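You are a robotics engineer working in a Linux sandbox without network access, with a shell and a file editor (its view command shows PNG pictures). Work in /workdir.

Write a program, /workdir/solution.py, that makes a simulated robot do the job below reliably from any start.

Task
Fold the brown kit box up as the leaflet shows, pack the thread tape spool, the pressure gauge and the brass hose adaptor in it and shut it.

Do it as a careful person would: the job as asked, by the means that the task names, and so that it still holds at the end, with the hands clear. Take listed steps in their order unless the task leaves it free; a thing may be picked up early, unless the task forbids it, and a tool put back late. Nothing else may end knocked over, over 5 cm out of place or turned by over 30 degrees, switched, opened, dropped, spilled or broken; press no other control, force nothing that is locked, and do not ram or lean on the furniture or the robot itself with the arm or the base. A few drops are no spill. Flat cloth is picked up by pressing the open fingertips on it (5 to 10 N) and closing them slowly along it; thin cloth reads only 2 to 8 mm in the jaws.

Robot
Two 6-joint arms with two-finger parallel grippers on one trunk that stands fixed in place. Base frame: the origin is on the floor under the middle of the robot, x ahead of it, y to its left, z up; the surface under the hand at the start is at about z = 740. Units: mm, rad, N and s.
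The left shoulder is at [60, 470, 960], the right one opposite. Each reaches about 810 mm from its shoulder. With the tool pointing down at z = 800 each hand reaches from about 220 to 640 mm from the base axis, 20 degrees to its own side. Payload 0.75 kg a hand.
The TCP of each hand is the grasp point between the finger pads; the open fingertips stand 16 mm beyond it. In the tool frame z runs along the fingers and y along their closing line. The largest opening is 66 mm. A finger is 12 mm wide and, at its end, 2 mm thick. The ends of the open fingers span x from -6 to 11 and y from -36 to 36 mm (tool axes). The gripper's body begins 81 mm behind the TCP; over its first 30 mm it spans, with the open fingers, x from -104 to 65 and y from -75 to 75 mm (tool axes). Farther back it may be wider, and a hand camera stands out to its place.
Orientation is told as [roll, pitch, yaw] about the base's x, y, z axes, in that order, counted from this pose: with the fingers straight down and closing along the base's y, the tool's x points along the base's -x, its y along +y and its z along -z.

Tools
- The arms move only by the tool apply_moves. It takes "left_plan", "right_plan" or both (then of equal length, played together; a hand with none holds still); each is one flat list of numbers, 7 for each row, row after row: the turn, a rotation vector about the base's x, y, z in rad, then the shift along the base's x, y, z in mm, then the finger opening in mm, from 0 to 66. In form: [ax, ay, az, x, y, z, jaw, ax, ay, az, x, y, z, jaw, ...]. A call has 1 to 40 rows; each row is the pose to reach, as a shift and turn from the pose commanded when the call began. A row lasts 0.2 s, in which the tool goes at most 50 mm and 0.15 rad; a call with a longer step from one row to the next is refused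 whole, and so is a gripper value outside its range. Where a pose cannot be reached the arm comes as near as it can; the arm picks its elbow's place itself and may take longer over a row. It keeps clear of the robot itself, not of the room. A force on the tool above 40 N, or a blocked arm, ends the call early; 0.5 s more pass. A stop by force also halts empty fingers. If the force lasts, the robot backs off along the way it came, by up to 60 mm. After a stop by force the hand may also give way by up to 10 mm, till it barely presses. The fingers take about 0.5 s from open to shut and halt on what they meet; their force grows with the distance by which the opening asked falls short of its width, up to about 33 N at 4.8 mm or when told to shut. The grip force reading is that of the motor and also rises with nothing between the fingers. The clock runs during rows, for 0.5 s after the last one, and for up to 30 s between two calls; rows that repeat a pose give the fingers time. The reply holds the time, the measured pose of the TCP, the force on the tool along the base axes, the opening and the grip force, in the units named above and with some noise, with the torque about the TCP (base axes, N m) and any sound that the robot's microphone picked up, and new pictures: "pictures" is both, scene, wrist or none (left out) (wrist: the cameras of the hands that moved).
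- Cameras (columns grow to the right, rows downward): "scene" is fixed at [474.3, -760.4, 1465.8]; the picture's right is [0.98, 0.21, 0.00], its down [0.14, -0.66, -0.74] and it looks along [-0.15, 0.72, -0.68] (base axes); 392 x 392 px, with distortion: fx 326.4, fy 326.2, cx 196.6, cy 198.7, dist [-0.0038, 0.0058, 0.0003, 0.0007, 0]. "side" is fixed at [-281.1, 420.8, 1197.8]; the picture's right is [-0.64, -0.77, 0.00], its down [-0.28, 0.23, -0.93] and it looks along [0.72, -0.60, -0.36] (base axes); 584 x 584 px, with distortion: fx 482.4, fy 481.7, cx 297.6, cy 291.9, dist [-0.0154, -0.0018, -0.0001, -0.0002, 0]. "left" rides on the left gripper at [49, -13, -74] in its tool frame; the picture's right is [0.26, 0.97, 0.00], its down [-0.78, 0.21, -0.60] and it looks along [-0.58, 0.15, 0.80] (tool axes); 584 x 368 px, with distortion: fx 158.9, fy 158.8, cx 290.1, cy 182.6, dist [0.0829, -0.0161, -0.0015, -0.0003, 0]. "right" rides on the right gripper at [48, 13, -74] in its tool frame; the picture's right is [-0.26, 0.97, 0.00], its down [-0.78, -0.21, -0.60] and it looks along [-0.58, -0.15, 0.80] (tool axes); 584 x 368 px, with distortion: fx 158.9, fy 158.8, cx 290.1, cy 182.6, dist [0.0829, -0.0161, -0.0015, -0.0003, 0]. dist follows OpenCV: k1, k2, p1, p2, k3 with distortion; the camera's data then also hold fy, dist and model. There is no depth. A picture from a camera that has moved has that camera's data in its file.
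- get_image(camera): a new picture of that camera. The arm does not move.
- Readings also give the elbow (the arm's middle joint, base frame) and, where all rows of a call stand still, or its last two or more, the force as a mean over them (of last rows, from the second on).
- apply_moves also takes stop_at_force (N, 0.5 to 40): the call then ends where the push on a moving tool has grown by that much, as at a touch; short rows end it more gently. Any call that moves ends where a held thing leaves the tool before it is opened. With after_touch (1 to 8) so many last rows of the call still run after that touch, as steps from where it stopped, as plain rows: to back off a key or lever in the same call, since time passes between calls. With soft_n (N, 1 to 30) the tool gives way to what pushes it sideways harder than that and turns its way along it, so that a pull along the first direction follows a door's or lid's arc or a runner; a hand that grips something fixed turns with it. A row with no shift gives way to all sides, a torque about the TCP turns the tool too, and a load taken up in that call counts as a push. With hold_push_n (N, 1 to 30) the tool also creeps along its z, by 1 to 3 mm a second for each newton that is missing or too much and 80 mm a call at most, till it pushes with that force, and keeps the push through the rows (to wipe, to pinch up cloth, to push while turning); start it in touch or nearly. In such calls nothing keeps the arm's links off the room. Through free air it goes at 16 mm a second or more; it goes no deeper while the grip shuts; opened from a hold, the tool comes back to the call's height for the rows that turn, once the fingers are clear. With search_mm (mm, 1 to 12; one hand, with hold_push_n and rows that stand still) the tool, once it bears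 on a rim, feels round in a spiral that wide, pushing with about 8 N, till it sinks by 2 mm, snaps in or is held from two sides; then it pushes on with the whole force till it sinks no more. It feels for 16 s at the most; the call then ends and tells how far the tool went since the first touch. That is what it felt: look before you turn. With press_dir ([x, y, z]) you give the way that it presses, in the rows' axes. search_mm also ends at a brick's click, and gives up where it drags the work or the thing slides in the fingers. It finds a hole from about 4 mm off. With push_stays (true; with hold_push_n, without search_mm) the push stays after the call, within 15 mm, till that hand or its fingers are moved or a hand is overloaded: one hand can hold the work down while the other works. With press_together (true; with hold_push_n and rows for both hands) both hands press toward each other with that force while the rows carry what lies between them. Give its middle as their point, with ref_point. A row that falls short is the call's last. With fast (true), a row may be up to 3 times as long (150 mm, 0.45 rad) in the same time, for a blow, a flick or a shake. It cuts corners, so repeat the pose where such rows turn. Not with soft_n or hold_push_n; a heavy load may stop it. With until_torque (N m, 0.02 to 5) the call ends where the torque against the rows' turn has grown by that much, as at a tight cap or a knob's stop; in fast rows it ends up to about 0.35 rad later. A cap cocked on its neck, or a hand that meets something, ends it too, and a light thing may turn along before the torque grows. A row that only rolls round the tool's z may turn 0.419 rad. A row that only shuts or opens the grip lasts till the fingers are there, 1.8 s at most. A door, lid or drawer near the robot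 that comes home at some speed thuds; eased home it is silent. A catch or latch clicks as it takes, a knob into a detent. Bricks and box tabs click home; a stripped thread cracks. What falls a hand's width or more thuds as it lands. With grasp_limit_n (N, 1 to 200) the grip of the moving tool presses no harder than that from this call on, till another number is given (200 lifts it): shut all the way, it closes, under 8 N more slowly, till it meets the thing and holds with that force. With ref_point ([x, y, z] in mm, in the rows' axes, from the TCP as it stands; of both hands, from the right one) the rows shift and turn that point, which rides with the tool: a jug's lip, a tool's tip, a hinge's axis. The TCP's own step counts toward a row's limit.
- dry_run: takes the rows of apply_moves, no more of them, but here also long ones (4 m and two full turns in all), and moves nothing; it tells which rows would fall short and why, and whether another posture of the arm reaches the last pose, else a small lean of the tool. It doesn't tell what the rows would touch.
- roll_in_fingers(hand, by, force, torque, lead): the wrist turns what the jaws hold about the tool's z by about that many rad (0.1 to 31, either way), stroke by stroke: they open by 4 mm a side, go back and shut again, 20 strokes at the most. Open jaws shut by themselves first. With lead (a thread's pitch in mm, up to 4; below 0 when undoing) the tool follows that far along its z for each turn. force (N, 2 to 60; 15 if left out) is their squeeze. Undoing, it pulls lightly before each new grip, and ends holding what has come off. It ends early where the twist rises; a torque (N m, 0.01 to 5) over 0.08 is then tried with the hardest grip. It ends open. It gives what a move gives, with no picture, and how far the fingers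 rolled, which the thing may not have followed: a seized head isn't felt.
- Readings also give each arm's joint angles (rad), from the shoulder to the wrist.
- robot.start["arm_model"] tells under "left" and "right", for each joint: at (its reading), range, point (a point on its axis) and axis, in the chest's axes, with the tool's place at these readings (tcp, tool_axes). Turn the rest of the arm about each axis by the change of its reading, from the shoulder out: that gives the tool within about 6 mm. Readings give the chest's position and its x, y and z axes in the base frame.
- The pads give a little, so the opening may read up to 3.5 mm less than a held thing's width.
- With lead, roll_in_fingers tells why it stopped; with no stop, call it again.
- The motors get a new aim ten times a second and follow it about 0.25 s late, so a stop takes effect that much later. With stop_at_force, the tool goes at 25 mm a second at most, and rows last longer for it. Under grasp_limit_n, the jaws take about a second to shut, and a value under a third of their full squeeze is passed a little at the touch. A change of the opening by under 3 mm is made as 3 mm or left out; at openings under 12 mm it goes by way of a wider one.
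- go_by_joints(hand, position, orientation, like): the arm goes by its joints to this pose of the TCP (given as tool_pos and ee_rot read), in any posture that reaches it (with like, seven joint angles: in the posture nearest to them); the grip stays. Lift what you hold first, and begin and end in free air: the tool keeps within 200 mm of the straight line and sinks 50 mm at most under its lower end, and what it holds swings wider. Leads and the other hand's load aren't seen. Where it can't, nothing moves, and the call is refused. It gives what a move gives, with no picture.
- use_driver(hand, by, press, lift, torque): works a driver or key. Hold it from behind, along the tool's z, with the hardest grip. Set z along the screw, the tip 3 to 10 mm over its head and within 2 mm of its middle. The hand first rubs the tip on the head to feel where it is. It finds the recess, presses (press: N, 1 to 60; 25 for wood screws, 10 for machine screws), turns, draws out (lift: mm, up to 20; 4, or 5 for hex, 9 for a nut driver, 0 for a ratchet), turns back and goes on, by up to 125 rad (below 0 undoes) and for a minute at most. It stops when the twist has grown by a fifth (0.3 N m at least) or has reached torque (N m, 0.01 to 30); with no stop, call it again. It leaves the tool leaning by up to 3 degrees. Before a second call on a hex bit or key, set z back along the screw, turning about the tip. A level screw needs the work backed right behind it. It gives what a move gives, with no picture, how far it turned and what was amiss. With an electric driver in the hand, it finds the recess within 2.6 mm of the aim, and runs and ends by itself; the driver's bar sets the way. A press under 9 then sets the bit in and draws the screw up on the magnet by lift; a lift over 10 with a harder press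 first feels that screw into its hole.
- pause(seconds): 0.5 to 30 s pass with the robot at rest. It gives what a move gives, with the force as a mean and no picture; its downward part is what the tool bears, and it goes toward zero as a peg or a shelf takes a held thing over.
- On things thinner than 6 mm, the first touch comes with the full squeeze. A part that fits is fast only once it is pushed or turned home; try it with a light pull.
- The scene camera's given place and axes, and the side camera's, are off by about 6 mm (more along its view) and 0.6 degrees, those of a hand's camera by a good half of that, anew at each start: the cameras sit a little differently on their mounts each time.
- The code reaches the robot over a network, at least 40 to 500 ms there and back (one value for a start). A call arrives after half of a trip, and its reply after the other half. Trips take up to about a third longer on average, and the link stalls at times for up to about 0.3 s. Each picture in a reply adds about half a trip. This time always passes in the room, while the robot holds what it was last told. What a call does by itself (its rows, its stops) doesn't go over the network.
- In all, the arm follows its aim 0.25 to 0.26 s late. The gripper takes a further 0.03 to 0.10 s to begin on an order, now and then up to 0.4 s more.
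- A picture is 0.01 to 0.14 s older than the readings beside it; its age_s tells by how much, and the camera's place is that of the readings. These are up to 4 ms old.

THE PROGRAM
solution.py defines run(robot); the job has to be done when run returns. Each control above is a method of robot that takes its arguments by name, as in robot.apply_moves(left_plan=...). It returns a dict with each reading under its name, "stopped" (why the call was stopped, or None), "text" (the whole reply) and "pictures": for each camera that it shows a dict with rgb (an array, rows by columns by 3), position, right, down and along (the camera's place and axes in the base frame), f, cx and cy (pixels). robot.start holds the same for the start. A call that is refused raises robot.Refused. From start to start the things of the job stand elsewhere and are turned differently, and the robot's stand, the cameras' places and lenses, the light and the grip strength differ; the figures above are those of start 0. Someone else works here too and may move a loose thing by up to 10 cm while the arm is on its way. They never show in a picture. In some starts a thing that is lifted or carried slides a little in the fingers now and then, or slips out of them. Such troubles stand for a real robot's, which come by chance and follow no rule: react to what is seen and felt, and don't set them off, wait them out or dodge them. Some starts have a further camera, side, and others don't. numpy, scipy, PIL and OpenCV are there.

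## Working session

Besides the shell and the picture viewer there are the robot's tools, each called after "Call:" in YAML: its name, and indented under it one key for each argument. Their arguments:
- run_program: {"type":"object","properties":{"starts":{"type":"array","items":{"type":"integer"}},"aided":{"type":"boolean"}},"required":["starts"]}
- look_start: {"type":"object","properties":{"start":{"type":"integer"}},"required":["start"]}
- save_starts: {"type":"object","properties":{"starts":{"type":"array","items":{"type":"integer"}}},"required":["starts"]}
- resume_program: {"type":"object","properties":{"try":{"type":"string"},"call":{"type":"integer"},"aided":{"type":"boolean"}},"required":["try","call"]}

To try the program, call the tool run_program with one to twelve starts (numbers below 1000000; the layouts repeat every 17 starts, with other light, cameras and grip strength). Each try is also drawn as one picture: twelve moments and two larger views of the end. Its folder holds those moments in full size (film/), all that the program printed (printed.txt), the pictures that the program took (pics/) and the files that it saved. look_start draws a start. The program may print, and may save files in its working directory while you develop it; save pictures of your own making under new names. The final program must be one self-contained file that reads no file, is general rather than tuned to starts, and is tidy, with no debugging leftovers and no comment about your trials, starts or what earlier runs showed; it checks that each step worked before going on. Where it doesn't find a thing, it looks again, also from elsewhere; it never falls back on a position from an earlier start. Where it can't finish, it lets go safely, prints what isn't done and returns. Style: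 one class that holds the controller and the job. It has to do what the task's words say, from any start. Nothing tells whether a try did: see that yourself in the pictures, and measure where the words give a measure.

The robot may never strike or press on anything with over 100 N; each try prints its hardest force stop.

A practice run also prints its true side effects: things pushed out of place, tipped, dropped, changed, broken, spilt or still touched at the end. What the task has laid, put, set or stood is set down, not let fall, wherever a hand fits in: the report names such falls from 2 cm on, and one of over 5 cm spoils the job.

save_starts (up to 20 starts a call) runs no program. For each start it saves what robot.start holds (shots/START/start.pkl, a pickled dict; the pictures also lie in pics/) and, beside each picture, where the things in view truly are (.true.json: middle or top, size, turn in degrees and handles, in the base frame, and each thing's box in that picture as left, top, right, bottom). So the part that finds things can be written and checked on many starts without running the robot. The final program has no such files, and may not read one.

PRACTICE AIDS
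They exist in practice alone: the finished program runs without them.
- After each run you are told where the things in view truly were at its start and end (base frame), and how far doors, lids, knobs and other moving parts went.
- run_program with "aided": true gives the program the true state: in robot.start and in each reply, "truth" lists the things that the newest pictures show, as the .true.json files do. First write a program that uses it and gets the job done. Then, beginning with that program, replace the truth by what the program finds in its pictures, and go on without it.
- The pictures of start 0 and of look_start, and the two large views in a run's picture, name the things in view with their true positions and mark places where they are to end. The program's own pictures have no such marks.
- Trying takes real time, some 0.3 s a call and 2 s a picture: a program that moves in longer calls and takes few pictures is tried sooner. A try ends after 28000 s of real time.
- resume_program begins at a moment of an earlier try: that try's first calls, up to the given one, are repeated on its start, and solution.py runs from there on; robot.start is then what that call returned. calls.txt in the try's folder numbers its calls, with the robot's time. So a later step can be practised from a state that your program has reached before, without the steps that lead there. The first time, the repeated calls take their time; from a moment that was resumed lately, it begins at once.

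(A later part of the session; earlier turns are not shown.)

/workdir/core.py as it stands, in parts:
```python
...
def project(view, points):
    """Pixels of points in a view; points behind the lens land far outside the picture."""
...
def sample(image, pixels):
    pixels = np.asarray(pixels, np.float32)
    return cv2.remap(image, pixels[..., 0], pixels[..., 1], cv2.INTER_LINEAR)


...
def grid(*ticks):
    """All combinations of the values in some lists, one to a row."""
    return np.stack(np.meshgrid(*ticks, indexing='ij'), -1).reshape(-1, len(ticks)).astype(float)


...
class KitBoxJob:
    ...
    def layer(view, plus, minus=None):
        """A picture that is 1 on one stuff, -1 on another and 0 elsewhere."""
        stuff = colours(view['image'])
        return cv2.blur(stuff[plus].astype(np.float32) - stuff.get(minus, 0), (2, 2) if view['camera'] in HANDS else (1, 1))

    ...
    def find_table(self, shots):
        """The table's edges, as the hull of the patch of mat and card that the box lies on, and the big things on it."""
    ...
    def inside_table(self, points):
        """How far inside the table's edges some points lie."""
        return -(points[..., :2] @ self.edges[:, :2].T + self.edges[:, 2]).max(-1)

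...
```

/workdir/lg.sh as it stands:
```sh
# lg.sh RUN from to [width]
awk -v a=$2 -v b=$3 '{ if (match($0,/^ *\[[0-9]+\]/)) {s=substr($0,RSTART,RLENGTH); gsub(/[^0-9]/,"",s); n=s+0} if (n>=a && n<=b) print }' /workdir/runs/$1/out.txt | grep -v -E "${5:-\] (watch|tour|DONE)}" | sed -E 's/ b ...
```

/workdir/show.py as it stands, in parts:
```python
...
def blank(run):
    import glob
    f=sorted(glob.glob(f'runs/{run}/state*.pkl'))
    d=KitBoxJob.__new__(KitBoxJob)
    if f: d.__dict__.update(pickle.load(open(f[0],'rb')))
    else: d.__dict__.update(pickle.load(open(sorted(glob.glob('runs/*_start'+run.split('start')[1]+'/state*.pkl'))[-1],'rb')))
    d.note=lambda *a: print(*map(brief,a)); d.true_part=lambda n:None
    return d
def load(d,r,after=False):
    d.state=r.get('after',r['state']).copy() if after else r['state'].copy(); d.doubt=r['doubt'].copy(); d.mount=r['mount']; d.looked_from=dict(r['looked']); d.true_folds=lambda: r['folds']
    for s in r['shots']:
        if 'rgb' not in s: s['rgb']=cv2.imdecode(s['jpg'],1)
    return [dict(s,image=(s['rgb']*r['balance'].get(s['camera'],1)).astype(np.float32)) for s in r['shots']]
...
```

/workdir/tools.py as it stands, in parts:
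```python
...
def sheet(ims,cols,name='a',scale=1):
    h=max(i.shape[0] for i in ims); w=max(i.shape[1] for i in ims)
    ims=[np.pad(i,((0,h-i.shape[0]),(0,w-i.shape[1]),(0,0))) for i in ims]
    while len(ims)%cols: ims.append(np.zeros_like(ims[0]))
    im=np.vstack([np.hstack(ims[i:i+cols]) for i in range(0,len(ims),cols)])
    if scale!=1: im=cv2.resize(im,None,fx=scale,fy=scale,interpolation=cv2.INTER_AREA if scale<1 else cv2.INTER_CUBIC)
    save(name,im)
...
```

```bash
cd /workdir; grep -n -E "gauge" runs/062_start21/out.txt | sed -n 38,70p | cut -c1-200; head -20 runs/062_start24/out.txt | cut -c1-200
```

```text
374:[472] part gauge (422.7 520.4 nan) 0.5 1 (655.0 -390.0 1.0)
377:While trying to pack the gauge: there is no place for the gauge.
379:[479] part gauge (445.6 477.6 nan) 0.8 2 (655.0 -390.0 1.0)
380:[480] part gauge (429.8 515.1 nan) 0.6 1 (655.0 -390.0 1.0)
383:While trying to pack the gauge: there is no place for the gauge.
385:[487] part gauge (419.3 531.6 nan) 0.9 2 (655.0 -390.0 1.0)
386:[488] part gauge (416.2 531.1 nan) 0.5 1 (655.0 -390.0 1.0)
389:While trying to pack the gauge: there is no place for the gauge.
391:[495] part gauge (418.7 533.8 nan) 0.9 2 (655.0 -390.0 1.0)
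392:[496] part gauge (415.8 529.8 nan) 0.5 1 (655.0 -390.0 1.0)
395:While trying to pack the gauge: there is no place for the gauge.
397:[503] part gauge (418.0 533.6 nan) 0.9 2 (655.0 -390.0 1.0)
398:[504] part gauge (416.4 530.4 nan) 0.5 1 (655.0 -390.0 1.0)
401:While trying to pack the gauge: there is no place for the gauge.
403:[511] part gauge (418.0 533.6 nan) 0.9 2 (655.0 -390.0 1.0)
404:[512] part gauge (416.0 529.8 nan) 0.5 1 (655.0 -390.0 1.0)
407:While trying to pack the gauge: there is no place for the gauge.
409:[519] part gauge (419.3 531.6 nan) 0.9 2 (655.0 -390.0 1.0)
410:[520] part gauge (490.9 618.9 nan) 0.5 1 (655.0 -390.0 1.0)
413:While trying to pack the gauge: there is no place for the gauge.
426:RuntimeError: could not pack the gauge
[7] tour left [90.0 53.5] (420.8 -43.9 -0.5)
[8] tour left [66.5 73.5] (420.7 -44.5 -0.5)
[9] tour left [59.0 83.0] (421.9 -46.2 -0.5)
[11] tour right [60.0 79.0] (422.7 -46.6 -0.5)
[12] tour right [62.5 73.0] (422.9 -46.5 -0.5)
[13] tour right [72.0 103.0] (422.3 -47.4 -0.5)
[14] part adaptor (274.0 -256.2 0.0) 4.9 10 (276.0 -251.0 1.0)
[14] part spool (395.1 -361.6 0.0) 5.2 10 (403.0 -351.0 -2.2)
[14] part gauge (421.6 -446.0 -2.5) 4.1 10 (422.0 -438.0 -2.6)
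[14] DONE find the things
== state 14 find the things t 49.0 cpu 10
[14] DONE get at the adaptor
== state 14 get at the adaptor t 49.0 cpu 10
[14] DONE get at the spool
== state 14 get at the spool t 49.0 cpu 10
[14] DONE get at the gauge
== state 14 get at the gauge t 49.0 cpu 10
[14] team 1.5 right [15 3442]
[15] watch 7.0 65.5 (0.0 0.0 0.0)
[17] search 1.0 1.1 (7.8 -4.7 0.1)
```

```bash
cd /workdir; cat part_vision.py
```

```text
    # ---- the box as a model ---------------------------------------------------------------

    def box(self, state=None):
        """Axes and origin of the box frame."""
        x, y, yaw = (self.state if state is None else state)[SLOT['box']]
        return about(2, yaw), np.array([x, y, TABLE + HALF])

    def place(self):
        return self.state[SLOT['box']].copy()

    def folds(self, state=None):
        return dict(zip(HINGES, (self.state if state is None else state)[SLOT['folds']]))

    def expect(self, name, angle, spread):
        """Set what a crease is believed to stand at."""
        i = SLOT['folds'].start + HINGES.index(name)
        self.state[i] = angle
        self.doubt[i, :] = self.doubt[:, i] = 0
        self.doubt[i, i] = spread ** 2

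    def loosen(self, shift, swing):
        """The box has been touched and may have slid."""
        self.doubt[SLOT['box'], SLOT['box']] += np.diag([shift, shift, swing]) ** 2

    def frames(self, folds=None, state=None):
        """For each panel: how its flat coordinates map to the room, and its crease (point, axis)."""
        folds = {**self.folds(state), **(folds or {})}
        out = {'base': (*self.box(state), np.zeros(3), np.zeros(3))}
        for name in HINGES:
            parent, point, way, _ = PANELS[name]
            axes, origin = out[parent][:2]
            point, axis = np.array([*point, 0.0]), np.array([way[1], -way[0], 0.0])
            fold = turn(axis * np.radians(folds[name]))
            out[name] = (axes @ fold, origin + axes @ (point - fold @ point), origin + axes @ point, axes @ axis)
        return out

    @staticmethod
    def rim(frames, pitch=3.5):
        """Points along the panels' outlines, with outward and face normals and the panel's number."""
        points, outward, faces, owner = [], [], [], []
        for i, name in enumerate(NAMES):
            axes, origin = frames[name][:2]
            corners = np.array([(*c, 0) for c in PANELS[name][3]], float)
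            for a, b in zip(corners, np.roll(corners, -1, 0)):
                length = np.linalg.norm(b - a)
                count = max(1, int((length - 3) / pitch))
                along = 2 + (length - 4) * (np.arange(count) + .5) / count
                points.append((a + along[:, None] * (b - a) / length) @ axes.T + origin)
                outward.append(np.tile(axes @ np.cross(b - a, Z) / length, (count, 1)))
                faces.append(np.tile(axes[:, 2], (count, 1)))
                owner.append(np.full(count, i))
        return tuple(np.concatenate(v) for v in (points, outward, faces, owner))

    @staticmethod
    def hits(frames, eye, points):
        """Per panel, at what share of the way from the eye to each point the ray meets it."""
        out = np.full((len(NAMES), len(points)), np.inf)
        for i, name in enumerate(NAMES):
            axes, origin = frames[name][:2]
            start, ray = (eye - origin) @ axes, (points - eye) @ axes
            share = -start[2] / np.where(abs(ray[:, 2]) < 1e-9, 1e-9, ray[:, 2])
            spot = start[:2] + ray[:, :2] * share[:, None]
            corners = np.array(PANELS[name][3], float)
            normals = (np.roll(corners, -1, 0) - corners)[:, ::-1] * [1, -1]
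            inside = (spot @ normals.T < (corners * normals).sum(1)).all(1) & (share > 0)
            out[i, inside] = share[inside]
        return out

    # ---- seeing ---------------------------------------------------------------------------

    def shot(self, camera, reply=None):
        """A picture, with the joints that it was taken at."""
        reply = reply or self.robot.get_image(camera=camera)
        picture = dict(reply['pictures'][camera], camera=camera)
        red, green, blue = np.moveaxis(picture['rgb'].astype(np.float32), -1, 0)
        mat = (green > red * 1.2) & (green > blue) & (green > 50)
        if mat.mean() > (.3 if camera in self.balance else .01):
            self.balance[camera] = MAT / np.median(picture['rgb'][mat], 0)
        picture['image'] = (picture['rgb'] * self.balance.get(camera, 1.0)).astype(np.float32)
        u, _, v = np.linalg.svd(np.array([picture['right'], picture['down'], picture['along']]).T)
        picture['axes'], picture['eye'] = u @ v, np.array(picture['position'], float)
        picture['q'] = {h: self.joints(h) for h in HANDS}
        picture['jaws'] = {h: self.reading[h + '_opening'] for h in HANDS}
        return picture

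    def view(self, shot, state=None):
        """The shot with its camera's place as now estimated."""
        state, camera = self.state if state is None else state, shot['camera']
        if camera in HANDS:
            axes, tip = self.pose(camera, shot['q'][camera], state)
            return dict(shot, axes=axes @ self.mount[camera][0], eye=tip + axes @ self.mount[camera][1])
        error = state[SLOT[camera]]
        return dict(shot, axes=turn(error[3:]) @ shot['axes'], eye=shot['eye'] + error[:3])

    def calibrate_mounts(self):
        """Find where each hand camera sits from the outline of its own fingers."""
        shots = {h: [self.shot(h, self.robot.start)] for h in HANDS}
        for jaw in (40, 15):
            self.play({h: [(self.aim[h], jaw, self.load[h])] for h in HANDS}, rest=3, free=False, pictures='wrist')
            for hand in HANDS:
                shots[hand].append(self.shot(hand, self.reading))
        for hand in HANDS:
            axes, tcp = self.read_pose(hand)
            told = axes.T @ shots[hand][-1]['axes'], (shots[hand][-1]['eye'] - tcp) @ axes - TIP
            self.mount[hand] = self.fit_mount(shots[hand], *told)

    def fit_mount(self, shots, axes, eye):
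        def moved(shot, x):
            return dict(shot, axes=turn(x[:3]) @ axes, eye=eye + x[3:])

        def misses(x):
            return np.concatenate([((project(moved(s, x), p) - m) * n).sum(1) for s, p, m, n in found])

        x, steps = np.zeros(6), np.diag([1e-4] * 3 + [1e-2] * 3)
        prior = np.diag([.004] * 3 + [3.5] * 3) ** 2
        for reach in (22, 14, 8, 4, 2):
            found = [(s, *self.finger_edges(moved(s, x), reach)) for s in shots]
            for _ in range(4):
                miss = misses(x)
                J = np.array([(misses(x + step) - miss) / step.sum() for step in steps]).T
                sigma = max(.4, reach / 5)
                weight = 1 / (sigma ** 2 + miss ** 2) / 3
                x = x - np.linalg.solve(J.T @ (J * weight[:, None]) + np.linalg.inv(prior),
                                        J.T @ (weight * miss) + np.linalg.solve(prior, x))
        return turn(x[:3]) @ axes, eye + x[3:]

    @staticmethod
    def finger_edges(view, reach):
        a, b, a_up, b_up = np.array([[9.2, .5, 16.2], [-.6, .1, 15.2], [15, 14.5, -14], [-11.3, 3, -14]]) - TIP
        lines = [(p, q, t) for p, q, ts in ((a, b, np.linspace(.2, .8, 6)), (a, a_up, np.linspace(.08, 1, 14)),
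                                            (b, b_up, np.linspace(.08, 1, 14))) for t in ts]
        pad, flip = Y * view['jaws'][view['camera']] / 2, np.array([1, -1, 1])
        points, along, middle = (np.r_[v, v * flip] for v in (
            np.array([p + (q - p) * t + pad for p, q, t in lines]), np.array([unit(q - p) for p, q, _ in lines]),
            np.tile((a + b + a_up + b_up) / 4 + pad, (len(lines), 1))))
        pixels = project(view, points)
        normal = unit((project(view, points + along) - pixels)[:, ::-1] * [-1, 1])
        normal *= np.sign(((pixels - project(view, middle)) * normal).sum(1))[:, None]
        offsets = np.arange(-reach - 1.5, reach + 1.51, .5)
        grey = sample(view['rgb'].mean(2).astype(np.float32), pixels[:, None] + normal[:, None] * offsets[:, None])
        slope = (grey[:, 4:] - grey[:, :-4])[:, 1:-1]
        score = slope * (grey[:, :-6] < 65)
        best = np.clip(score.argmax(1), 1, score.shape[1] - 2)
        good = score[np.arange(len(best)), best] > 20
        found = pixels + normal * (offsets[3:-3][best] + peak(slope, best) / 2)[:, None]
        return points[good], found[good], normal[good]

    def outline(self, view, frames, pitch=3.5):
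        """The model's edges that a view shows: points, the way out across them, their panel, and if no card lies behind."""
        points, outward, faces, owner = self.rim(frames, pitch)
        sight = view['eye'] - points
        points = points + faces * (np.sign((sight * faces).sum(1)) * HALF * ((sight * outward).sum(1) < 0))[:, None]
        along = np.cross(outward, faces)
        across = unit(np.cross(along, sight))
        across *= np.sign((across * outward).sum(1))[:, None]
        beyond = np.min([self.hits(frames, view['eye'], points + across * d) for d in (2.5, 5)], 0)
        clear = np.array([abs((points - frames[name][1]) @ frames[name][0][:, 2]) > 6 for name in NAMES])
        keep = (np.isinf(beyond) | (beyond > 1) & clear).all(0)
        pixels = project(view, points)
        normal = unit((project(view, points + along) - pixels)[:, ::-1] * [-1, 1])
        normal *= np.sign(((project(view, points + across) - pixels) * normal).sum(1))[:, None]
        return tuple(v[keep] for v in (points, across, pixels, normal, owner, np.isinf(beyond).all(0)))

    def card_edges(self, view, frames, reach):
        """Model points on the box's silhouette and where the picture shows card meeting the mat near them."""
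        points, _, pixels, normal, owner, free = self.outline(view, frames)
        offsets = np.arange(-reach - 3, reach + 3.01, .5)
        strip = sample(view['image'], pixels[:, None] + normal[:, None] * offsets[:, None])
        stuff, signal = colours(strip), strip[..., 0] - .6 * strip[..., 1]
        slope = signal[:, 4:-8] - signal[:, 8:-4]
        score = slope * (stuff['card'][:, :-12] & stuff['mat'][:, 12:])
        best = np.clip(score.argmax(1), 1, score.shape[1] - 2)
        good = free & (score[np.arange(len(best)), best] > 10)
        found = pixels + normal * (offsets[6:-6][best] + peak(slope, best) / 2)[:, None]
        return points[good], found[good], normal[good], owner[good]

    def evidence(self, shots, folds=None, names=NAMES, width=3.0):
        """How many points along some panels' edges the shots bear out, and how many they contradict."""
        frames, votes = self.frames(folds), []
        for view in map(self.view, shots):
            _, _, pixels, normal, owner, free = self.outline(view, frames, 5)
            own = np.isin(owner, [NAMES.index(name) for name in names])
            for offset in (width * .6, width):
                sides = sample(view['image'], pixels[:, None] + normal[:, None] * [[-offset], [offset]])
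                card, mat = (colours(sides)[k].T for k in ('card', 'mat'))
                contrast = abs(np.diff(np.log(sides.sum(2) + 20))[:, 0])
                votes.append(np.select([mat[0], ~card[0], mat[1], ~card[1], free],
                                       [-1, 0, 1, 0, -1], np.clip(contrast * 6 - .5, -.5, 1)) * own / 2)
        votes = np.concatenate(votes)
        return votes[votes > 0].sum(), -votes[votes < 0].sum()

    def edge_equations(self, shot, state, frames, reach):
        """The misses of the model's edges in a shot (pixels) and how they change with the state."""
        view = self.view(shot, state)
        points, found, normal, owner = self.card_edges(view, frames, reach)
        pixels = project(view, points)
        pull = np.stack([((project(view, points + e * .01) - pixels) * normal).sum(1) * 100 for e in (X, Y, Z)], 1)
        J = np.zeros((len(points), len(state)))
        for key in (shot['camera'], shot['camera'] + ' here'):
            for i in range(len(state))[SLOT.get(key, slice(0))]:
                nudged = self.view(shot, state + np.eye(len(state))[i] * 1e-4)
                swing, shift = turn_of(nudged['axes'] @ view['axes'].T), nudged['eye'] - view['eye']
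                J[:, i] = -(pull * (shift + np.cross(swing, points - view['eye']))).sum(1) * 1e4
        J[:, SLOT['box']] = np.c_[pull[:, :2], np.cross(points - frames['base'][1], pull)[:, 2]]
        for i, name in enumerate(NAMES):
            own = owner == i
            while name != 'base':
                point, axis = frames[name][2:]
                J[own, SLOT['folds'].start + HINGES.index(name)] = np.radians(
                    np.cross(points[own] - point, pull[own]) @ axis)
                name = PANELS[name][0]
        return ((pixels - found) * normal).sum(1), J

    def fit(self, shots, reaches=(14, 8, 4, 2.5, 2)):
        """Update the whole estimate from shots of one moment; gives the number of edge points that agree."""
        for shot in shots:
            hand = shot['camera']
            if hand in HANDS:
                q, here = shot['q'][hand], SLOT[hand + ' here']
                keep = np.exp(-np.linalg.norm((q - self.looked_from.get(hand, q)) * [2, 2, 2, 1, 1, 1]) / 1.2)
                self.state[here] *= keep
                self.doubt[here, :] *= keep
                self.doubt[:, here] *= keep
                self.doubt[here, here] += np.diag(SPREAD[here] ** 2 * (1.02 - keep ** 2))
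                self.looked_from[hand] = q
        prior, state = np.linalg.inv(self.doubt), self.state.copy()
        for reach in reaches:
            frames = self.frames(state=state)
            miss, J = (np.concatenate(v) for v in zip(*[
                self.edge_equations(s, state, frames, reach if s['camera'] in HANDS else max(2, reach / 2.5))
                for s in shots]))
            change = np.zeros(len(state))
            for _ in range(5):
                weight = 1 / (max(.4, reach / 5) ** 2 + (miss + J @ change) ** 2) / 6
                total = J.T @ (J * weight[:, None]) + prior
                change = -np.linalg.solve(total, J.T @ (weight * miss) + prior @ (state - self.state))
            state += change
        agree = int((abs(miss + J @ change) < 1).sum())
        if agree >= 30:
            self.state, self.doubt = state, np.linalg.inv(total)
        return agree

    def measure(self, shots, name, angles, along=()):
        """Take a crease to stand at the angle that the edges of its panel, and of some along with it, bear out best.

        Gives False, and changes nothing, where the shots leave the angle open.
        """
        def score(angle):
            return np.subtract(*self.evidence(shots, {name: angle}, (name, *along)))

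        scores = np.array([score(a) - abs(a - self.folds()[name]) / 30 for a in angles])
        best = angles[scores.argmax()]
        margin = scores.max() - scores[abs(angles - best) > 13].max(initial=0)
        self.note('measure', name, best, scores.max(), margin, self.true_folds().get(name))
        if margin < 2.5:
            return False
        near = best + np.arange(-6, 6.1)
        weights = np.exp([score(a) - scores.max() for a in near])
        self.expect(name, near @ weights / weights.sum(), 2)
        self.fit(shots, (3, 2))
        return True

    @staticmethod
    def layer(view, plus, minus=None):
        """A picture that is 1 on one stuff, -1 on another and 0 elsewhere."""
        stuff = colours(view['image'])
        return cv2.blur(stuff[plus].astype(np.float32) - stuff.get(minus, 0), (2, 2) if view['camera'] in HANDS else (1, 1))

    def find_box(self, shots, middle, span, step):
        """Search for the box, folded as it is believed to be, by its silhouette; gives its place and how well that agrees."""
        axes, origin = self.box()
        shapes = []
        for view in map(self.view, shots):
            points, across, _, _, _, free = self.outline(view, self.frames(), 16)
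            sight = points - view['eye']
            level = unit(across - sight * across[:, 2:] / sight[:, 2:])
            sides = [(points + level * d - origin)[free] @ axes + HALF * Z for d in (-step[0] / 2, step[0] / 2)]
            shapes.append((view, self.layer(view, 'card', 'mat'), *sides))

        def score(places):
            return sum(sign * sample(layer, project(view, placed(points, places))).mean(1) / 2
                       for view, layer, *sides in shapes for sign, points in zip((1, -1), sides))

        return best_place(score, middle, span, step)

    def believe(self, place):
        """Take the box to be at about a place."""
        self.state[SLOT['box']] = place
        self.doubt[SLOT['box'], :] = self.doubt[:, SLOT['box']] = 0
        self.loosen(8, .05)

    def find_leaflet(self, shots):
        """Put the leaflet's board among the obstacles."""
        def board(across, up):
            spots = grid(across, up)
            return np.c_[spots[:, 0] * LEAFLET[0], spots[:, 1] * LEAFLET[2], spots[:, 1] * LEAFLET[1]]

        face = board(np.linspace(-.94, .94, 10), (.04, .3, .6, .9))
        around = np.r_[board((-1.1, 1.1), (.1, .3, .6, .9)), board(np.linspace(-.9, .9, 10), [0]) - 16 * Y]
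        views = [(view, self.layer(view, 'white', 'mat')) for view in map(self.view, shots)]

        def score(places):
            return sum(sign * sample(layer, project(view, placed(points, places))).mean(1)
                       for view, layer in views for sign, points in ((1, face), (-.7, around)))

        place, agreement = best_place(score, [600, 100, -1.2], (250, 400, 1.1), (20, 25, .1))
        if agreement > .4:
            self.obstacles = placed(board(np.linspace(-1, 1, 22), np.linspace(0, 1, 14)), place)

    def find_table(self, shots):
        """The table's edges, as the hull of the patch of mat and card that the box lies on, and the big things on it."""
        xs, ys = np.arange(100, 850, 5.0), np.arange(-650, 750, 5.0)
        cells = grid(xs, ys, [TABLE]).reshape(len(xs), len(ys), 3)
        seen = np.any([sample(self.layer(view, 'mat'), project(view, cells)) > .6 for view in map(self.view, shots)], 0)
        seen = cv2.morphologyEx(seen.astype(np.uint8), cv2.MORPH_OPEN, np.ones((3, 3), np.uint8))
        rim = self.rim(self.frames())[0][:, :2]
        linked = cv2.dilate(seen, np.ones((5, 5), np.uint8))
        cv2.fillConvexPoly(linked, ((rim[ConvexHull(rim).vertices] - cells[0, 0, :2]) / 5)[:, ::-1].astype(np.int32), 1)
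        labels = cv2.connectedComponents(linked)[1]
        own = labels == labels[tuple(((self.box()[1] - cells[0, 0])[:2] / 5).astype(int))]
        self.edges = ConvexHull(np.r_[cells[own & (seen > 0), :2], rim]).equations
        hidden = (cv2.morphologyEx(1 - linked, cv2.MORPH_OPEN, np.ones((11, 11), np.uint8)) > 0) & (self.inside_table(cells) > 0)
        self.clutter = cells[::4, ::4][hidden[::4, ::4]]

    def inside_table(self, points):
        """How far inside the table's edges some points lie."""
        return -(points[..., :2] @ self.edges[:, :2].T + self.edges[:, 2]).max(-1)

    def find_part(self, name, shots, middle, span, step):
        """The place (x, y, yaw) near a middle where the shots show a part best, and how well they do (about 0 to 1)."""
        radius, height, _, colour, rings = PARTS[name]
        tests = []
        for view in map(self.view, shots):
            ground = self.layer(view, 'mat') + self.layer(view, 'card')
            sight = unit(np.r_[middle[:2], TABLE] - view['eye'])
            side, around = unit(np.cross(sight, Z)), ring(1, 0, 16)[:, :2]
            way, flat = around @ [side, np.cross(side, sight)], around @ [side, np.cross(Z, side)]
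            edge = flat * radius + Z * height * (flat @ sight > 0)[:, None]
            gap = max(1.5, 1.3 * np.linalg.norm(np.r_[middle[:2], TABLE] - view['eye']) / view['f'])
            tests += [(view, ground, edge + way * gap, .3), (view, ground, edge - way * gap, -.3)]
            tests += [(view, self.layer(view, colour), ring(r, height), .7 / len(rings)) for r in rings]
            if name == 'gauge':
                tests += [(view, self.layer(view, 'red') + self.layer(view, 'white'), ring(radius + 3, height), -.6)]
            if name == 'adaptor':
                tests += [(view, self.layer(view, 'white'), ring(radius + 3, height), -1.5)]

        def score(places):
            return (sum(weight * sample(layer, project(view, placed(points, places))).mean(1) for view, layer, points, weight in tests)
                    - (self.inside_table(places) < 0) * 9)

        place, agreement = best_place(score, np.r_[middle[:2], 0], (*span, 0), (step, step, 1))
        if name == 'gauge':
            stem, yaws = grid((26, 30, 34), (-2, 2), [height / 2]), np.arange(72) * np.pi / 36
            brass = sum(sample(self.layer(view, 'brass'), project(view, placed(stem, grid(place[:1], place[1:2], yaws)))).sum(1)
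                        for view in map(self.view, shots))
            place[2] = np.angle((brass ** 2) @ np.exp(1j * yaws)) if brass.max() > 2 else np.nan
        return place, agreement
```

```bash
cd /workdir; cat show.py; cat show2.py; python3 - <<'E'
import pickle
for r in pickle.load(open('runs/062_start21/fits.pkl','rb')):
    t=r['true'].get('pressure gauge')
    if t and t['centre']!=globals().get('last'): print(r['n'],r['kind'],t['centre'],t['yaw']); last=t['centre']
E
```

```text
import sys,pickle
from devc import *
import tools
def blank(run):
    import glob
    f=sorted(glob.glob(f'runs/{run}/state*.pkl'))
    d=KitBoxJob.__new__(KitBoxJob)
    if f: d.__dict__.update(pickle.load(open(f[0],'rb')))
    else: d.__dict__.update(pickle.load(open(sorted(glob.glob('runs/*_start'+run.split('start')[1]+'/state*.pkl'))[-1],'rb')))
    d.note=lambda *a: print(*map(brief,a)); d.true_part=lambda n:None
    return d
def load(d,r,after=False):
    d.state=r.get('after',r['state']).copy() if after else r['state'].copy(); d.doubt=r['doubt'].copy(); d.mount=r['mount']; d.looked_from=dict(r['looked']); d.true_folds=lambda: r['folds']
    for s in r['shots']:
        if 'rgb' not in s: s['rgb']=cv2.imdecode(s['jpg'],1)
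    return [dict(s,image=(s['rgb']*r['balance'].get(s['camera'],1)).astype(np.float32)) for s in r['shots']]
def draw(d,s,scale=1.5,folds=None,text=''):
    v=d.view(s); im=cv2.resize(np.clip(s['image'],0,255).astype(np.uint8),None,fx=scale,fy=scale,interpolation=cv2.INTER_CUBIC)
    _,_,px,_,_,free=d.outline(v,d.frames(folds),6)
    for p,f in zip(px,free): cv2.circle(im,tuple(int(x) for x in (p+.5)*scale),1,(0,255,255) if f else (255,0,255),-1)
    cv2.putText(im,text,(5,18),0,.6,(255,255,0),2)
    return im
if __name__=='__main__':
    run=sys.argv[1]; recs=pickle.load(open(f'runs/{run}/fits.pkl','rb')); d=blank(run); ims=[]
    for n in eval(sys.argv[2]):
        rs=[r for r in recs if r['n']==n]
        if not rs: print('none',n); continue
        r=rs[-1]; sh=load(d,r,True)
        ims.append(draw(d,sh[0],float(sys.argv[4]) if len(sys.argv)>4 else 1.3,text=f"{n} {r['kind']} {r.get('tag','')}"))
    tools.sheet(ims,int(sys.argv[3]) if len(sys.argv)>3 else 2)
from show import *
run=sys.argv[1]; recs=pickle.load(open(f'runs/{run}/fits.pkl','rb')); d=blank(run); ims=[]
for n in eval(sys.argv[2]):
    r=[r for r in recs if r['n']==n][-1]; im=np.ascontiguousarray(load(d,r)[0]['rgb'])
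    if len(sys.argv)>4: x0,y0,x1,y1=eval(sys.argv[4]); im=im[y0:y1,x0:x1]
    im=cv2.resize(im,None,fx=float(sys.argv[3]),fy=float(sys.argv[3]),interpolation=cv2.INTER_CUBIC); cv2.putText(im,str(n),(5,18),0,.6,(255,255,0),2); ims.append(im)
tools.sheet(ims,len(ims))
6 fit [605.0, -101.0, 750.0] 75.0
88 part [568.0, -206.0, 750.0] 65.0
247 part [655.0, -390.0, 10.0] 149.0
```

```bash
cd /workdir; sh lg.sh 062_start21 135 250 200 '\] (watch|tour|DONE|at edge|lifted|pressed|angle|dwelt|rest|measure|inspected|turned)' | head -60; python3 show.py 062_start21 "[25,79,88]" 2 1.3
```

```text
== state 135 fold the side+ t 331.7 cpu 23
[135] team 5.7 right [1 781]
[135] place (418.5 141.6 0.4) [2.4 [(449.5 79.6 0.7)]] 26
[135] shift left (418.5 141.6 0.4) (449.5 79.6 0.7)
[139] team 1.1 right [9 492]
== state 167 fold the side- t 432.8 cpu 31
== state 168 keep the side+ up t 435.7 cpu 32
[168] team 0.7 left [5 85]
[171] search 1.6 1.6 (0 -3.1 0)
== state 183 fold the back ear+ t 481.3 cpu 35
[183] team 0.8 left [6 85]
[198] search 1.6 1.7 (0 -1.6 0)
== state 198 fold the back ear- t 525.3 cpu 38
[198] team 1.7 right [2 7005]
== state 211 fold the front ear- t 574.1 cpu 40
[211] team inf None [None None]
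[211] place (445.7 79.6 0.7) [2.7 [(445.7 141.6 1.4)]] 4
[211] shift left (445.7 79.6 0.7) (445.7 141.6 1.4)
[214] search 1.7 1.7 (1.6 0 0)
[217] team 0.8 left [5 1912]
== state 231 fold the front ear+ t 641.4 cpu 46
== state 232 keep the back ear+ up t 644.4 cpu 46
== state 234 keep the front ear- up t 653.6 cpu 47
== state 235 keep the back ear- up t 656.5 cpu 48
[235] team inf None [None None]
[235] place (444.9 140.7 1.4) [5.8 [(413.9 -14.3 0.7)]] 26
[236] part gauge (556.3 -203.7 -0.4) 0.8 1 (568 -206 -0.4)
[237] part gauge (555.6 -201.7 -0.4) 0.8 1 (568 -206 -0.4)
[238] part gauge (551.9 -200.6 nan) 0.8 1 (568 -206 -0.4)
[240] gripped r tip (-324 -150.8 3) miss (0.1 1 -1.3) F (-1.7 4.1 1.5) jaw 40.8 (-3.1 2.7 0.6) {}
[240] aside gauge right 9.6 (551.9 -200.6 -0.4) (681.7 -380.4 745.7)
[241] carry 0 4 34 69
[245] put r tip (-483.3 -301.1 1.5) miss (2.8 1.1 -2.8) F (-3.5 10 4.6) jaw 40.8 (-3.1 2.7 0.6) {}
   [246] ! heard: thud
[247] part gauge (625.7 -392.4 nan) 0.4 1 (655 -390 1)
[249] part gauge (652.9 -400.1 nan) 0 2 (655 -390 1)
[250] part gauge (647.4 -406.9 nan) 0.4 1 (655 -390 1)
[250] part gauge (418.7 534.7 nan) 0.9 3 (655 -390 1)
```

View /workdir/v/a.png

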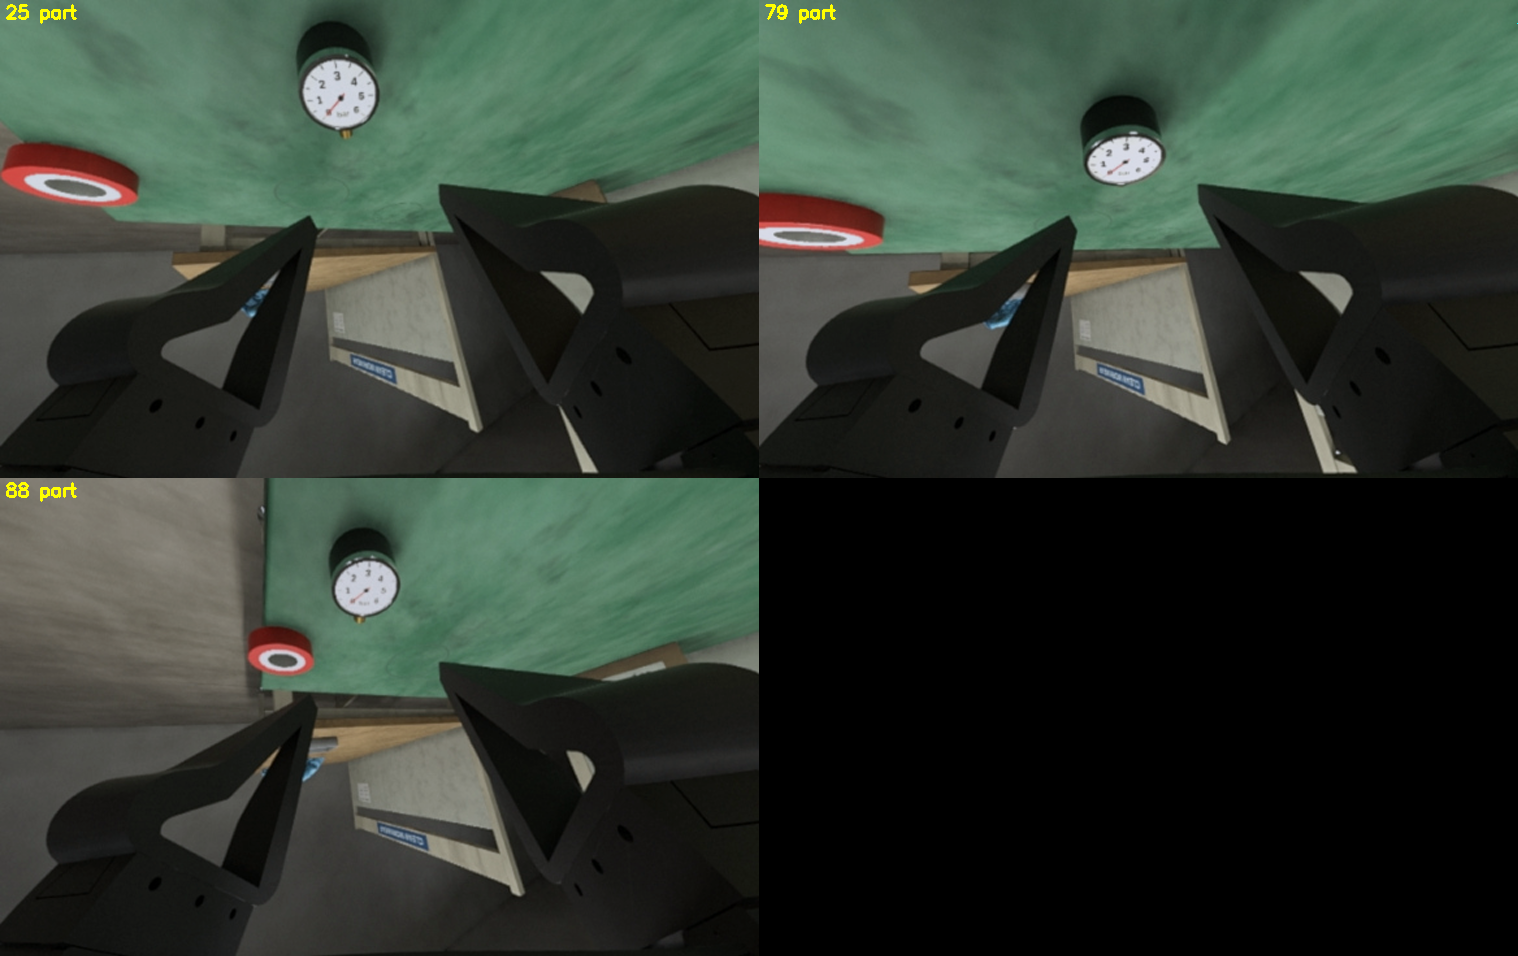

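```bash
cd /workdir; cat > t22.py <<'E'
from show import *
import glob
ims=[]
for run in sys.argv[1:]:
    recs=pickle.load(open(f'runs/{run}/fits.pkl','rb')); d=blank(run)
    r=[r for r in recs if r['kind']=='part'][0]; shots=load(d,r); d.find_table(shots)
    xs, ys = np.arange(100, 850, 5.0), np.arange(-650, 750, 5.0)
    cells = grid(xs, ys, [TABLE]).reshape(len(xs), len(ys), 3)
    each=[sample(d.layer(view, 'mat'), project(view, cells)) > .6 for view in map(d.view, shots)]
    fixed=np.any([e for e,s in zip(each,shots) if s['camera'] not in HANDS],0); hand=np.sum([e for e,s in zip(each,shots) if s['camera'] in HANDS],0)
    im=np.zeros(cells.shape,np.uint8); im[...,1]=fixed*150; im[...,0]=np.minimum(hand*60,255); im[...,2]=(abs(d.inside_table(cells))<3)*255
    im=cv2.resize(im[::-1,::-1],None,fx=2,fy=2,interpolation=0); cv2.putText(im,run,(5,18),0,.6,(255,255,0),2); ims.append(im)
tools.sheet(ims,3)
E
python3 t22.py 062_start2{0,1,2,7,8,9} 062_start32 059_start{0,1,2,3,4,5,6,7,8,9,10,11,12,13,14,15,16} 2>&1 | tail -3; ls runs | tail -40 | tr '\n' ' '
```

```text
    recs=pickle.load(open(f'runs/{run}/fits.pkl','rb')); d=blank(run)
                     ~~~~^^^^^^^^^^^^^^^^^^^^^^^^^^^^^
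FileNotFoundError: [Errno 2] No such file or directory: 'runs/059_start0/fits.pkl'
054_start2 054_start3 054_start9 055_start3 056_start0 057_start0 057_start2 057_start3 057_start9 058_start0 058_start13 058_start16 058_start2 058_start6 058_start9 059_start1 059_start10 059_start11 059_start15 059_start4 059_start5 059_start7 059_start8 060_start20 060_start21 060_start22 060_start24 060_start27 060_start28 060_start29 060_start32 061_start20 062_start20 062_start21 062_start22 062_start24 062_start27 062_start28 062_start29 062_start32 
```

```bash
cd /workdir; python3 t22.py 062_start2{0,1,2,7,8,9} 062_start32 2>&1 | tail -3; python3 show.py 062_start24 "[6,7]" 2 1.3 >/dev/null; cp v/a.png v/b.png; python3 t22.py 062_start2{0,1,2,7,8,9} 062_start32 062_start24
```

```text
(no output)
```

View /workdir/v/a.png

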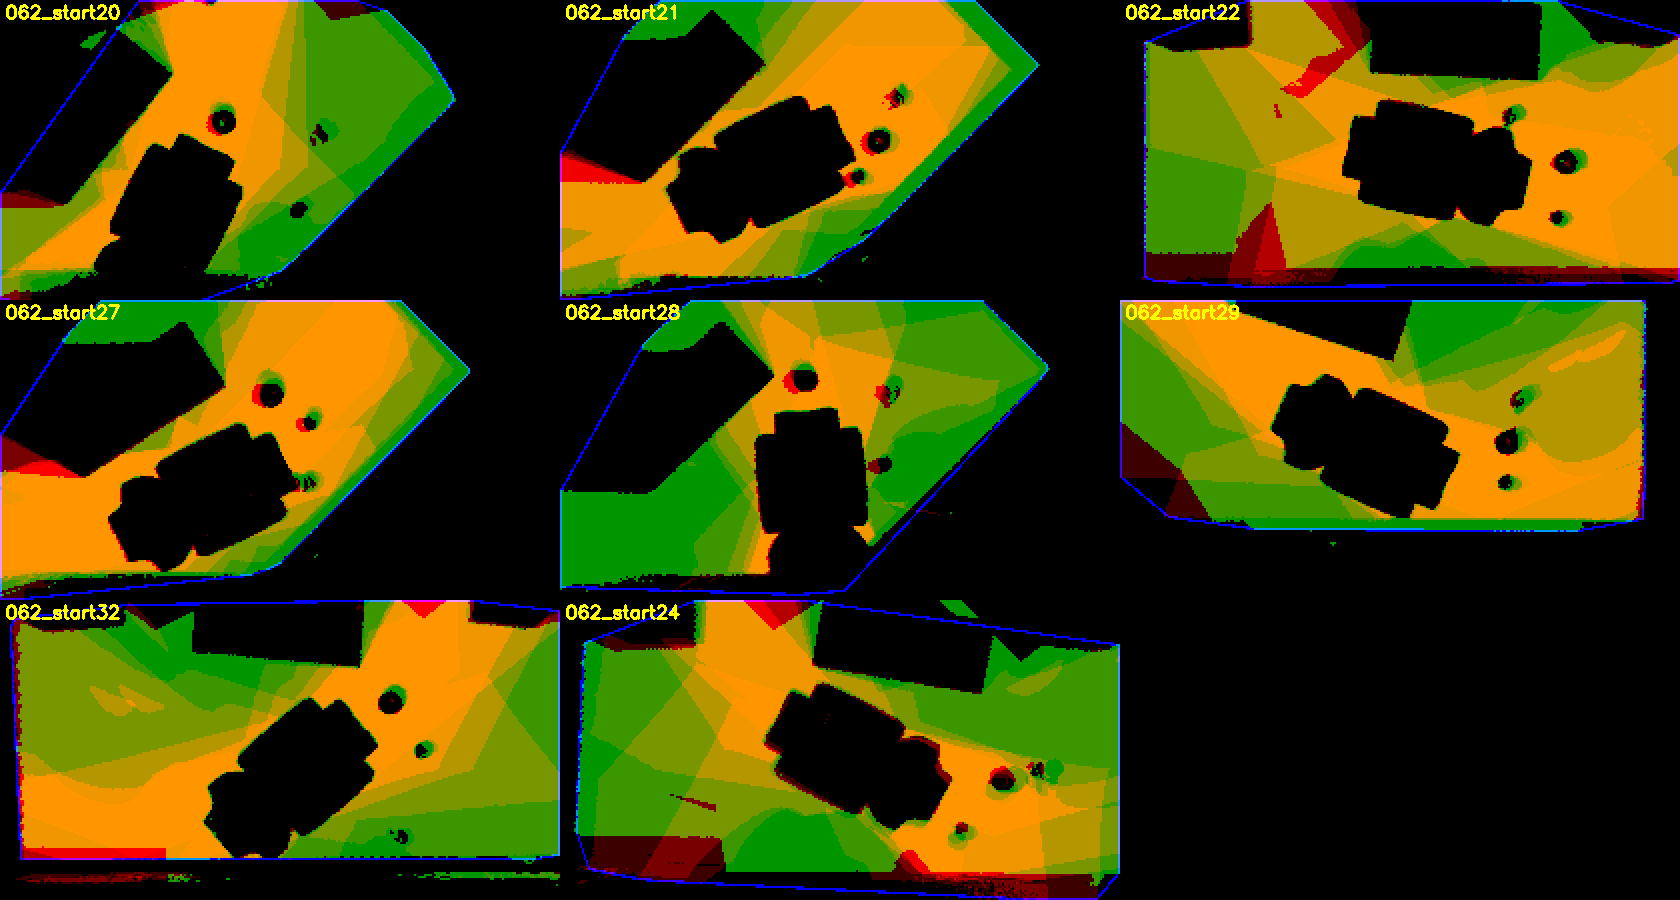

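View /workdir/v/b.png

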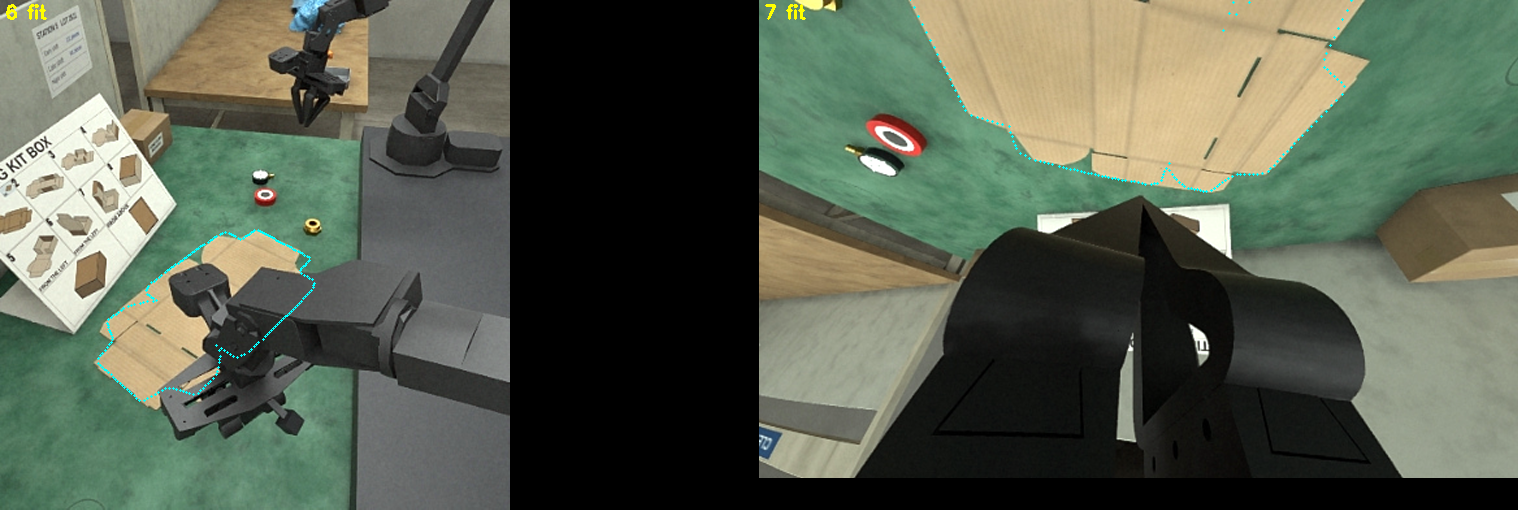

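```bash
cd /workdir; python3 - <<'E'
import pickle
print([(r['n'],r['kind']) for r in pickle.load(open('runs/062_start21/fits.pkl','rb')) if 236<r['n']<250])
E
python3 show2.py 062_start21 "[245,247]" 1.3; sed -n 1,140p part_head.py
```

```text
[(237, 'part'), (238, 'part'), (247, 'part'), (249, 'part')]
"""Fold the kit box, pack the spool, the gauge and the adaptor in it and shut it.

Lengths are in mm, angles of the card in degrees, everything else in radians.
The box frame lies in the middle of the base: x along its long side, y toward the lid.
"""
import re
from collections import Counter, namedtuple

import cv2
import numpy as np
from scipy.sparse import coo_matrix
from scipy.sparse.csgraph import dijkstra
from scipy.spatial import ConvexHull
from scipy.spatial.transform import Rotation

HANDS = ('left', 'right')
OTHER = {'left': 'right', 'right': 'left'}
X, Y, Z = np.eye(3)
TABLE = 740.0
PLATE = (200.0, 876.0)                       # the robot's own plate reaches to this x and z
PUSH_JAW = 30.0                              # the opening when one pad pushes a panel
LIFT_PUSHES = (14.0, 17.0, 19.0)             # how hard it pushes at a panel's edge to lift it by friction, try by try
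BRACE = 0.6                                  # the share of a push that the holding hand takes up
HALF = 1.4                                   # half the thickness of the card

# The arms: links, limits, joint friction (as lag) and joint stiffness (N mm / rad).
UPPER, FORE, HAND = np.array([59.5, 0, 300.0]), 300.0, 199.7
Q_LOW = np.array([-3.05, -1.81, 0.04, -3.05, 0.15, -3.05])
Q_HIGH = np.array([3.05, 1.22, 3.10, 3.05, 2.19, 3.05])
PLAY = np.array([3.9, 11.8, 8.0, 2.7, 2.6, 5.5]) / 1000
STIFF = np.array([75, 265, 200, 55, 200, 15]) * 1000.0
DOWN = np.diag([-1.0, 1.0, -1.0])            # the tool pointing straight down
TIP = np.array([4.3, 0, 15.7])               # from the TCP to the middle of the fingertips

# The gripper as balls (x, y, z, radius) about TIP; those of a finger move with the jaw.
FINGER_BALLS = np.array([[0, 1, -5, 6], [-1, 4, -16, 9], [-2, 8, -32, 14], [-3, 13, -52, 20], [-4, 17, -76, 25]])
BODY_BALLS = np.array([[-4, -56, -110, 26], [-4, -20, -110, 28], [-4, 20, -110, 28], [-4, 56, -110, 26],
                       [44, -10, -94, 21], [44, 10, -94, 21], [-85, 0, -135, 38], [-45, 0, -140, 32],
                       [-4, 0, -150, 36], [-4, 0, -185, 38], [-4, 0, -218, 46]])
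# Corners of one finger about TIP, y from its pad: at its end and 30 mm up.
FINGER_END = np.array([[4.9, 0, 0.4], [4.9, 2, 0.4], [-4.9, 2, -0.4], [-4.9, 0, -0.4]])
FINGER_UP = np.array([[10.7, 0, -30], [10.7, 14.5, -30], [-15.6, 14.5, -30], [-15.6, 0, -30]])


def mirrored(half):
    return half + [(-x, y) for x, y in half[::-1]]


# The blank: name -> parent, a point of the crease, the way the panel lies from it, outline.
PANELS = {
    'base': (None, (0, 0), (0, 1), mirrored([(81.5, -66.6), (81.5, 66.6)])),
    'front': ('base', (0, -66.6), (0, -1), mirrored([(81.5, -117.5), (81.5, -66.6)])),
    'top': ('front', (0, -117.5), (0, -1), mirrored([(79.5, -124.4), (79.5, -117.5)])),
    'inner': ('top', (0, -124.4), (0, -1), mirrored([(77, -171.9), (79.3, -124.4)])),
    'back': ('base', (0, 66.6), (0, 1), mirrored([(80.3, 66.6), (80.3, 117.7)])),
    'lid': ('back', (0, 117.7), (0, 1), mirrored([(77.5, 117.7), (77.5, 240.6)])),
    'flap': ('lid', (0, 240.6), (0, 1), mirrored([(72.3, 240.6), (60.5, 282.6)])),
}
for end, sign in (('+', 1), ('-', -1)):
    for name, parent, crease, way, corners in (
            ('side', 'base', (81.5, 0), (1, 0), [(81.5, -63.3), (132.9, -63.3), (132.9, 63.3), (81.5, 63.3)]),
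            ('front ear', 'side' + end, (0, -63.3), (0, -1),
             [(83.1, -121.4), (121, -121.4), (130.9, -101.4), (130.9, -63.3), (83.1, -63.3)]),
            ('back ear', 'side' + end, (0, 63.3), (0, 1),
             [(83.1, 63.3), (130.9, 63.3), (130.9, 101.4), (121, 121.4), (83.1, 121.4)]),
            ('wing', 'lid', (77.3, 0), (1, 0),
             [(77.3, 122.5), (94.7, 130.8), (109.8, 150.7), (120.1, 171.2), (120.1, 216.8), (77.3, 233.5)])):
        PANELS[name + end] = (parent, (sign * crease[0], crease[1]), (sign * way[0], way[1]),
                              [(sign * x, y) for x, y in corners][::sign])
NAMES = list(PANELS)
HINGES = NAMES[1:]
LID = ('lid', 'flap', 'wing+', 'wing-')

# The panels that are raised by their edge and pressed over: where they are lifted and where pushed on,
# the spots (x, y, dislike) at which the other hand may hold the card down, the angle to press them to,
# the crease's force at the edge, the extra force at the end and the seconds that it is kept up,
# and the angle that they spring back to and the least that will do.
Overfold = namedtuple('Overfold', 'edge further spots most crease pry dwell rest least')
OVERFOLDS = {'flap': Overfold((0, 282.6), (0, 282.6), [(x, y, ((y - 195) / 30) ** 2 + (x / 15) ** 2)
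                                                       for x in (-20, 0, 20) for y in (150, 170, 190)], 108, 4.8, 0, 0, 57, 45)}
for end, sign in (('+', 1), ('-', -1)):
    OVERFOLDS['side' + end] = Overfold((sign * 132.9, 25), (sign * 132.9, -20), [
        (-sign * x, y, ((y - 30) / 45) ** 2) for x in (20, 40, 58) for y in (15, 40, 55, 80)], 155, 3.8, 8, 8, 93, 87.5)
    OVERFOLDS['wing' + end] = Overfold((sign * 120.1, 190), (sign * 120.1, 200), [
        (-sign * x, y, ((y - 180) / 40) ** 2 + (x / 60) ** 2) for x in (10, 25, 40) for y in (140, 160, 180, 205, 225)], 158, 3.6, 0, 8, 96, 89)
EAR_SPOTS = [(x, y, .3 * (abs(y) > 60)) for x in (-40, 0, 40) for y in (-150, -95, -30, 30, 95, 150, 200)]
BASE_SPOTS = [(x, y, (x / 60) ** 2 + ((y - 20) / 50) ** 2) for x in (-30, 0, 30) for y in (-5, 20, 45)]
FRONT_SPOTS = [(x, y, (x / 40) ** 2 + ((y - 5) / 22) ** 2) for x in (-25, 0, 25) for y in (5, 16, 27)]

MAT = np.array([85.0, 125.0, 100.0])         # the colour of the table's mat, to which pictures are balanced
# The leaflet's board: half its width, its height, and how far it leans back from its foot.
LEAFLET = (210.0, 265.0, 135.0)
# The parts: radius, height, width in the jaws, their colour from above and the radii at which it shows.
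PARTS = {
    'adaptor': (20.0, 22.0, 36.0, 'brass', (14,)),
    'spool': (27.0, 18.0, 54.0, 'red', (23.5,)),
    'gauge': (21.5, 21.0, 43.0, 'white', (6, 14)),
}
# Where they go in the box (x, y, the stem's yaw), and along which yaw the jaws close there.
BERTHS = {'adaptor': ((8, 30, 0), 0), 'spool': ((-38, -3, 0), np.pi / 2), 'gauge': ((42, -10, np.pi), np.pi / 2)}
STEM = 37.0                                  # how far the gauge's stem reaches from the middle of its dial

# What is estimated from the pictures: the errors of arms and cameras, and the box.
SLOT, SPREAD = {}, []
for key, spread in (
        *[(hand, [.02, .015, .02, .05, .04, .045] + [2] * 3 + [1.5] * 3 + [.005] * 3) for hand in HANDS],
        *[(hand + ' here', [1.1] * 3 + [.005] * 3) for hand in HANDS],
        *[(camera, [6] * 3 + [.011] * 3) for camera in ('scene', 'side')],
        ('box', [20, 20, .1]), ('folds', [.01] * len(HINGES))):
    SLOT[key] = slice(len(SPREAD), len(SPREAD) + len(spread))
    SPREAD += spread
SPREAD = np.array(SPREAD, float)


def turn(vector):
    return Rotation.from_rotvec(vector).as_matrix()


def turn_of(matrix):
    return Rotation.from_matrix(matrix).as_rotvec()


def about(axis, angle):
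    """Rotation matrices about the y (1) or z (2) axis, for any array of angles."""
    angle = np.asarray(angle, float)
    a, b = (axis + 1) % 3, (axis + 2) % 3
    out = np.zeros(angle.shape + (3, 3))
    out[..., axis, axis] = 1
    out[..., a, a] = out[..., b, b] = np.cos(angle)
    out[..., b, a] = np.sin(angle)
    out[..., a, b] = -np.sin(angle)
    return out


def unit(v):
    return v / (np.linalg.norm(v, axis=-1, keepdims=True) + 1e-12)


def apply(matrix, v):
    return (matrix @ np.asarray(v, float)[..., None])[..., 0]Traceback (most recent call last):
  File "/workdir/show2.py", line 4, in <module>
    r=[r for r in recs if r['n']==n][-1]; im=np.ascontiguousarray(load(d,r)[0]['rgb'])
      ~~~~~~~~~~~~~~~~~~~~~~~~~~~~~~^^^^
IndexError: list index out of range
```

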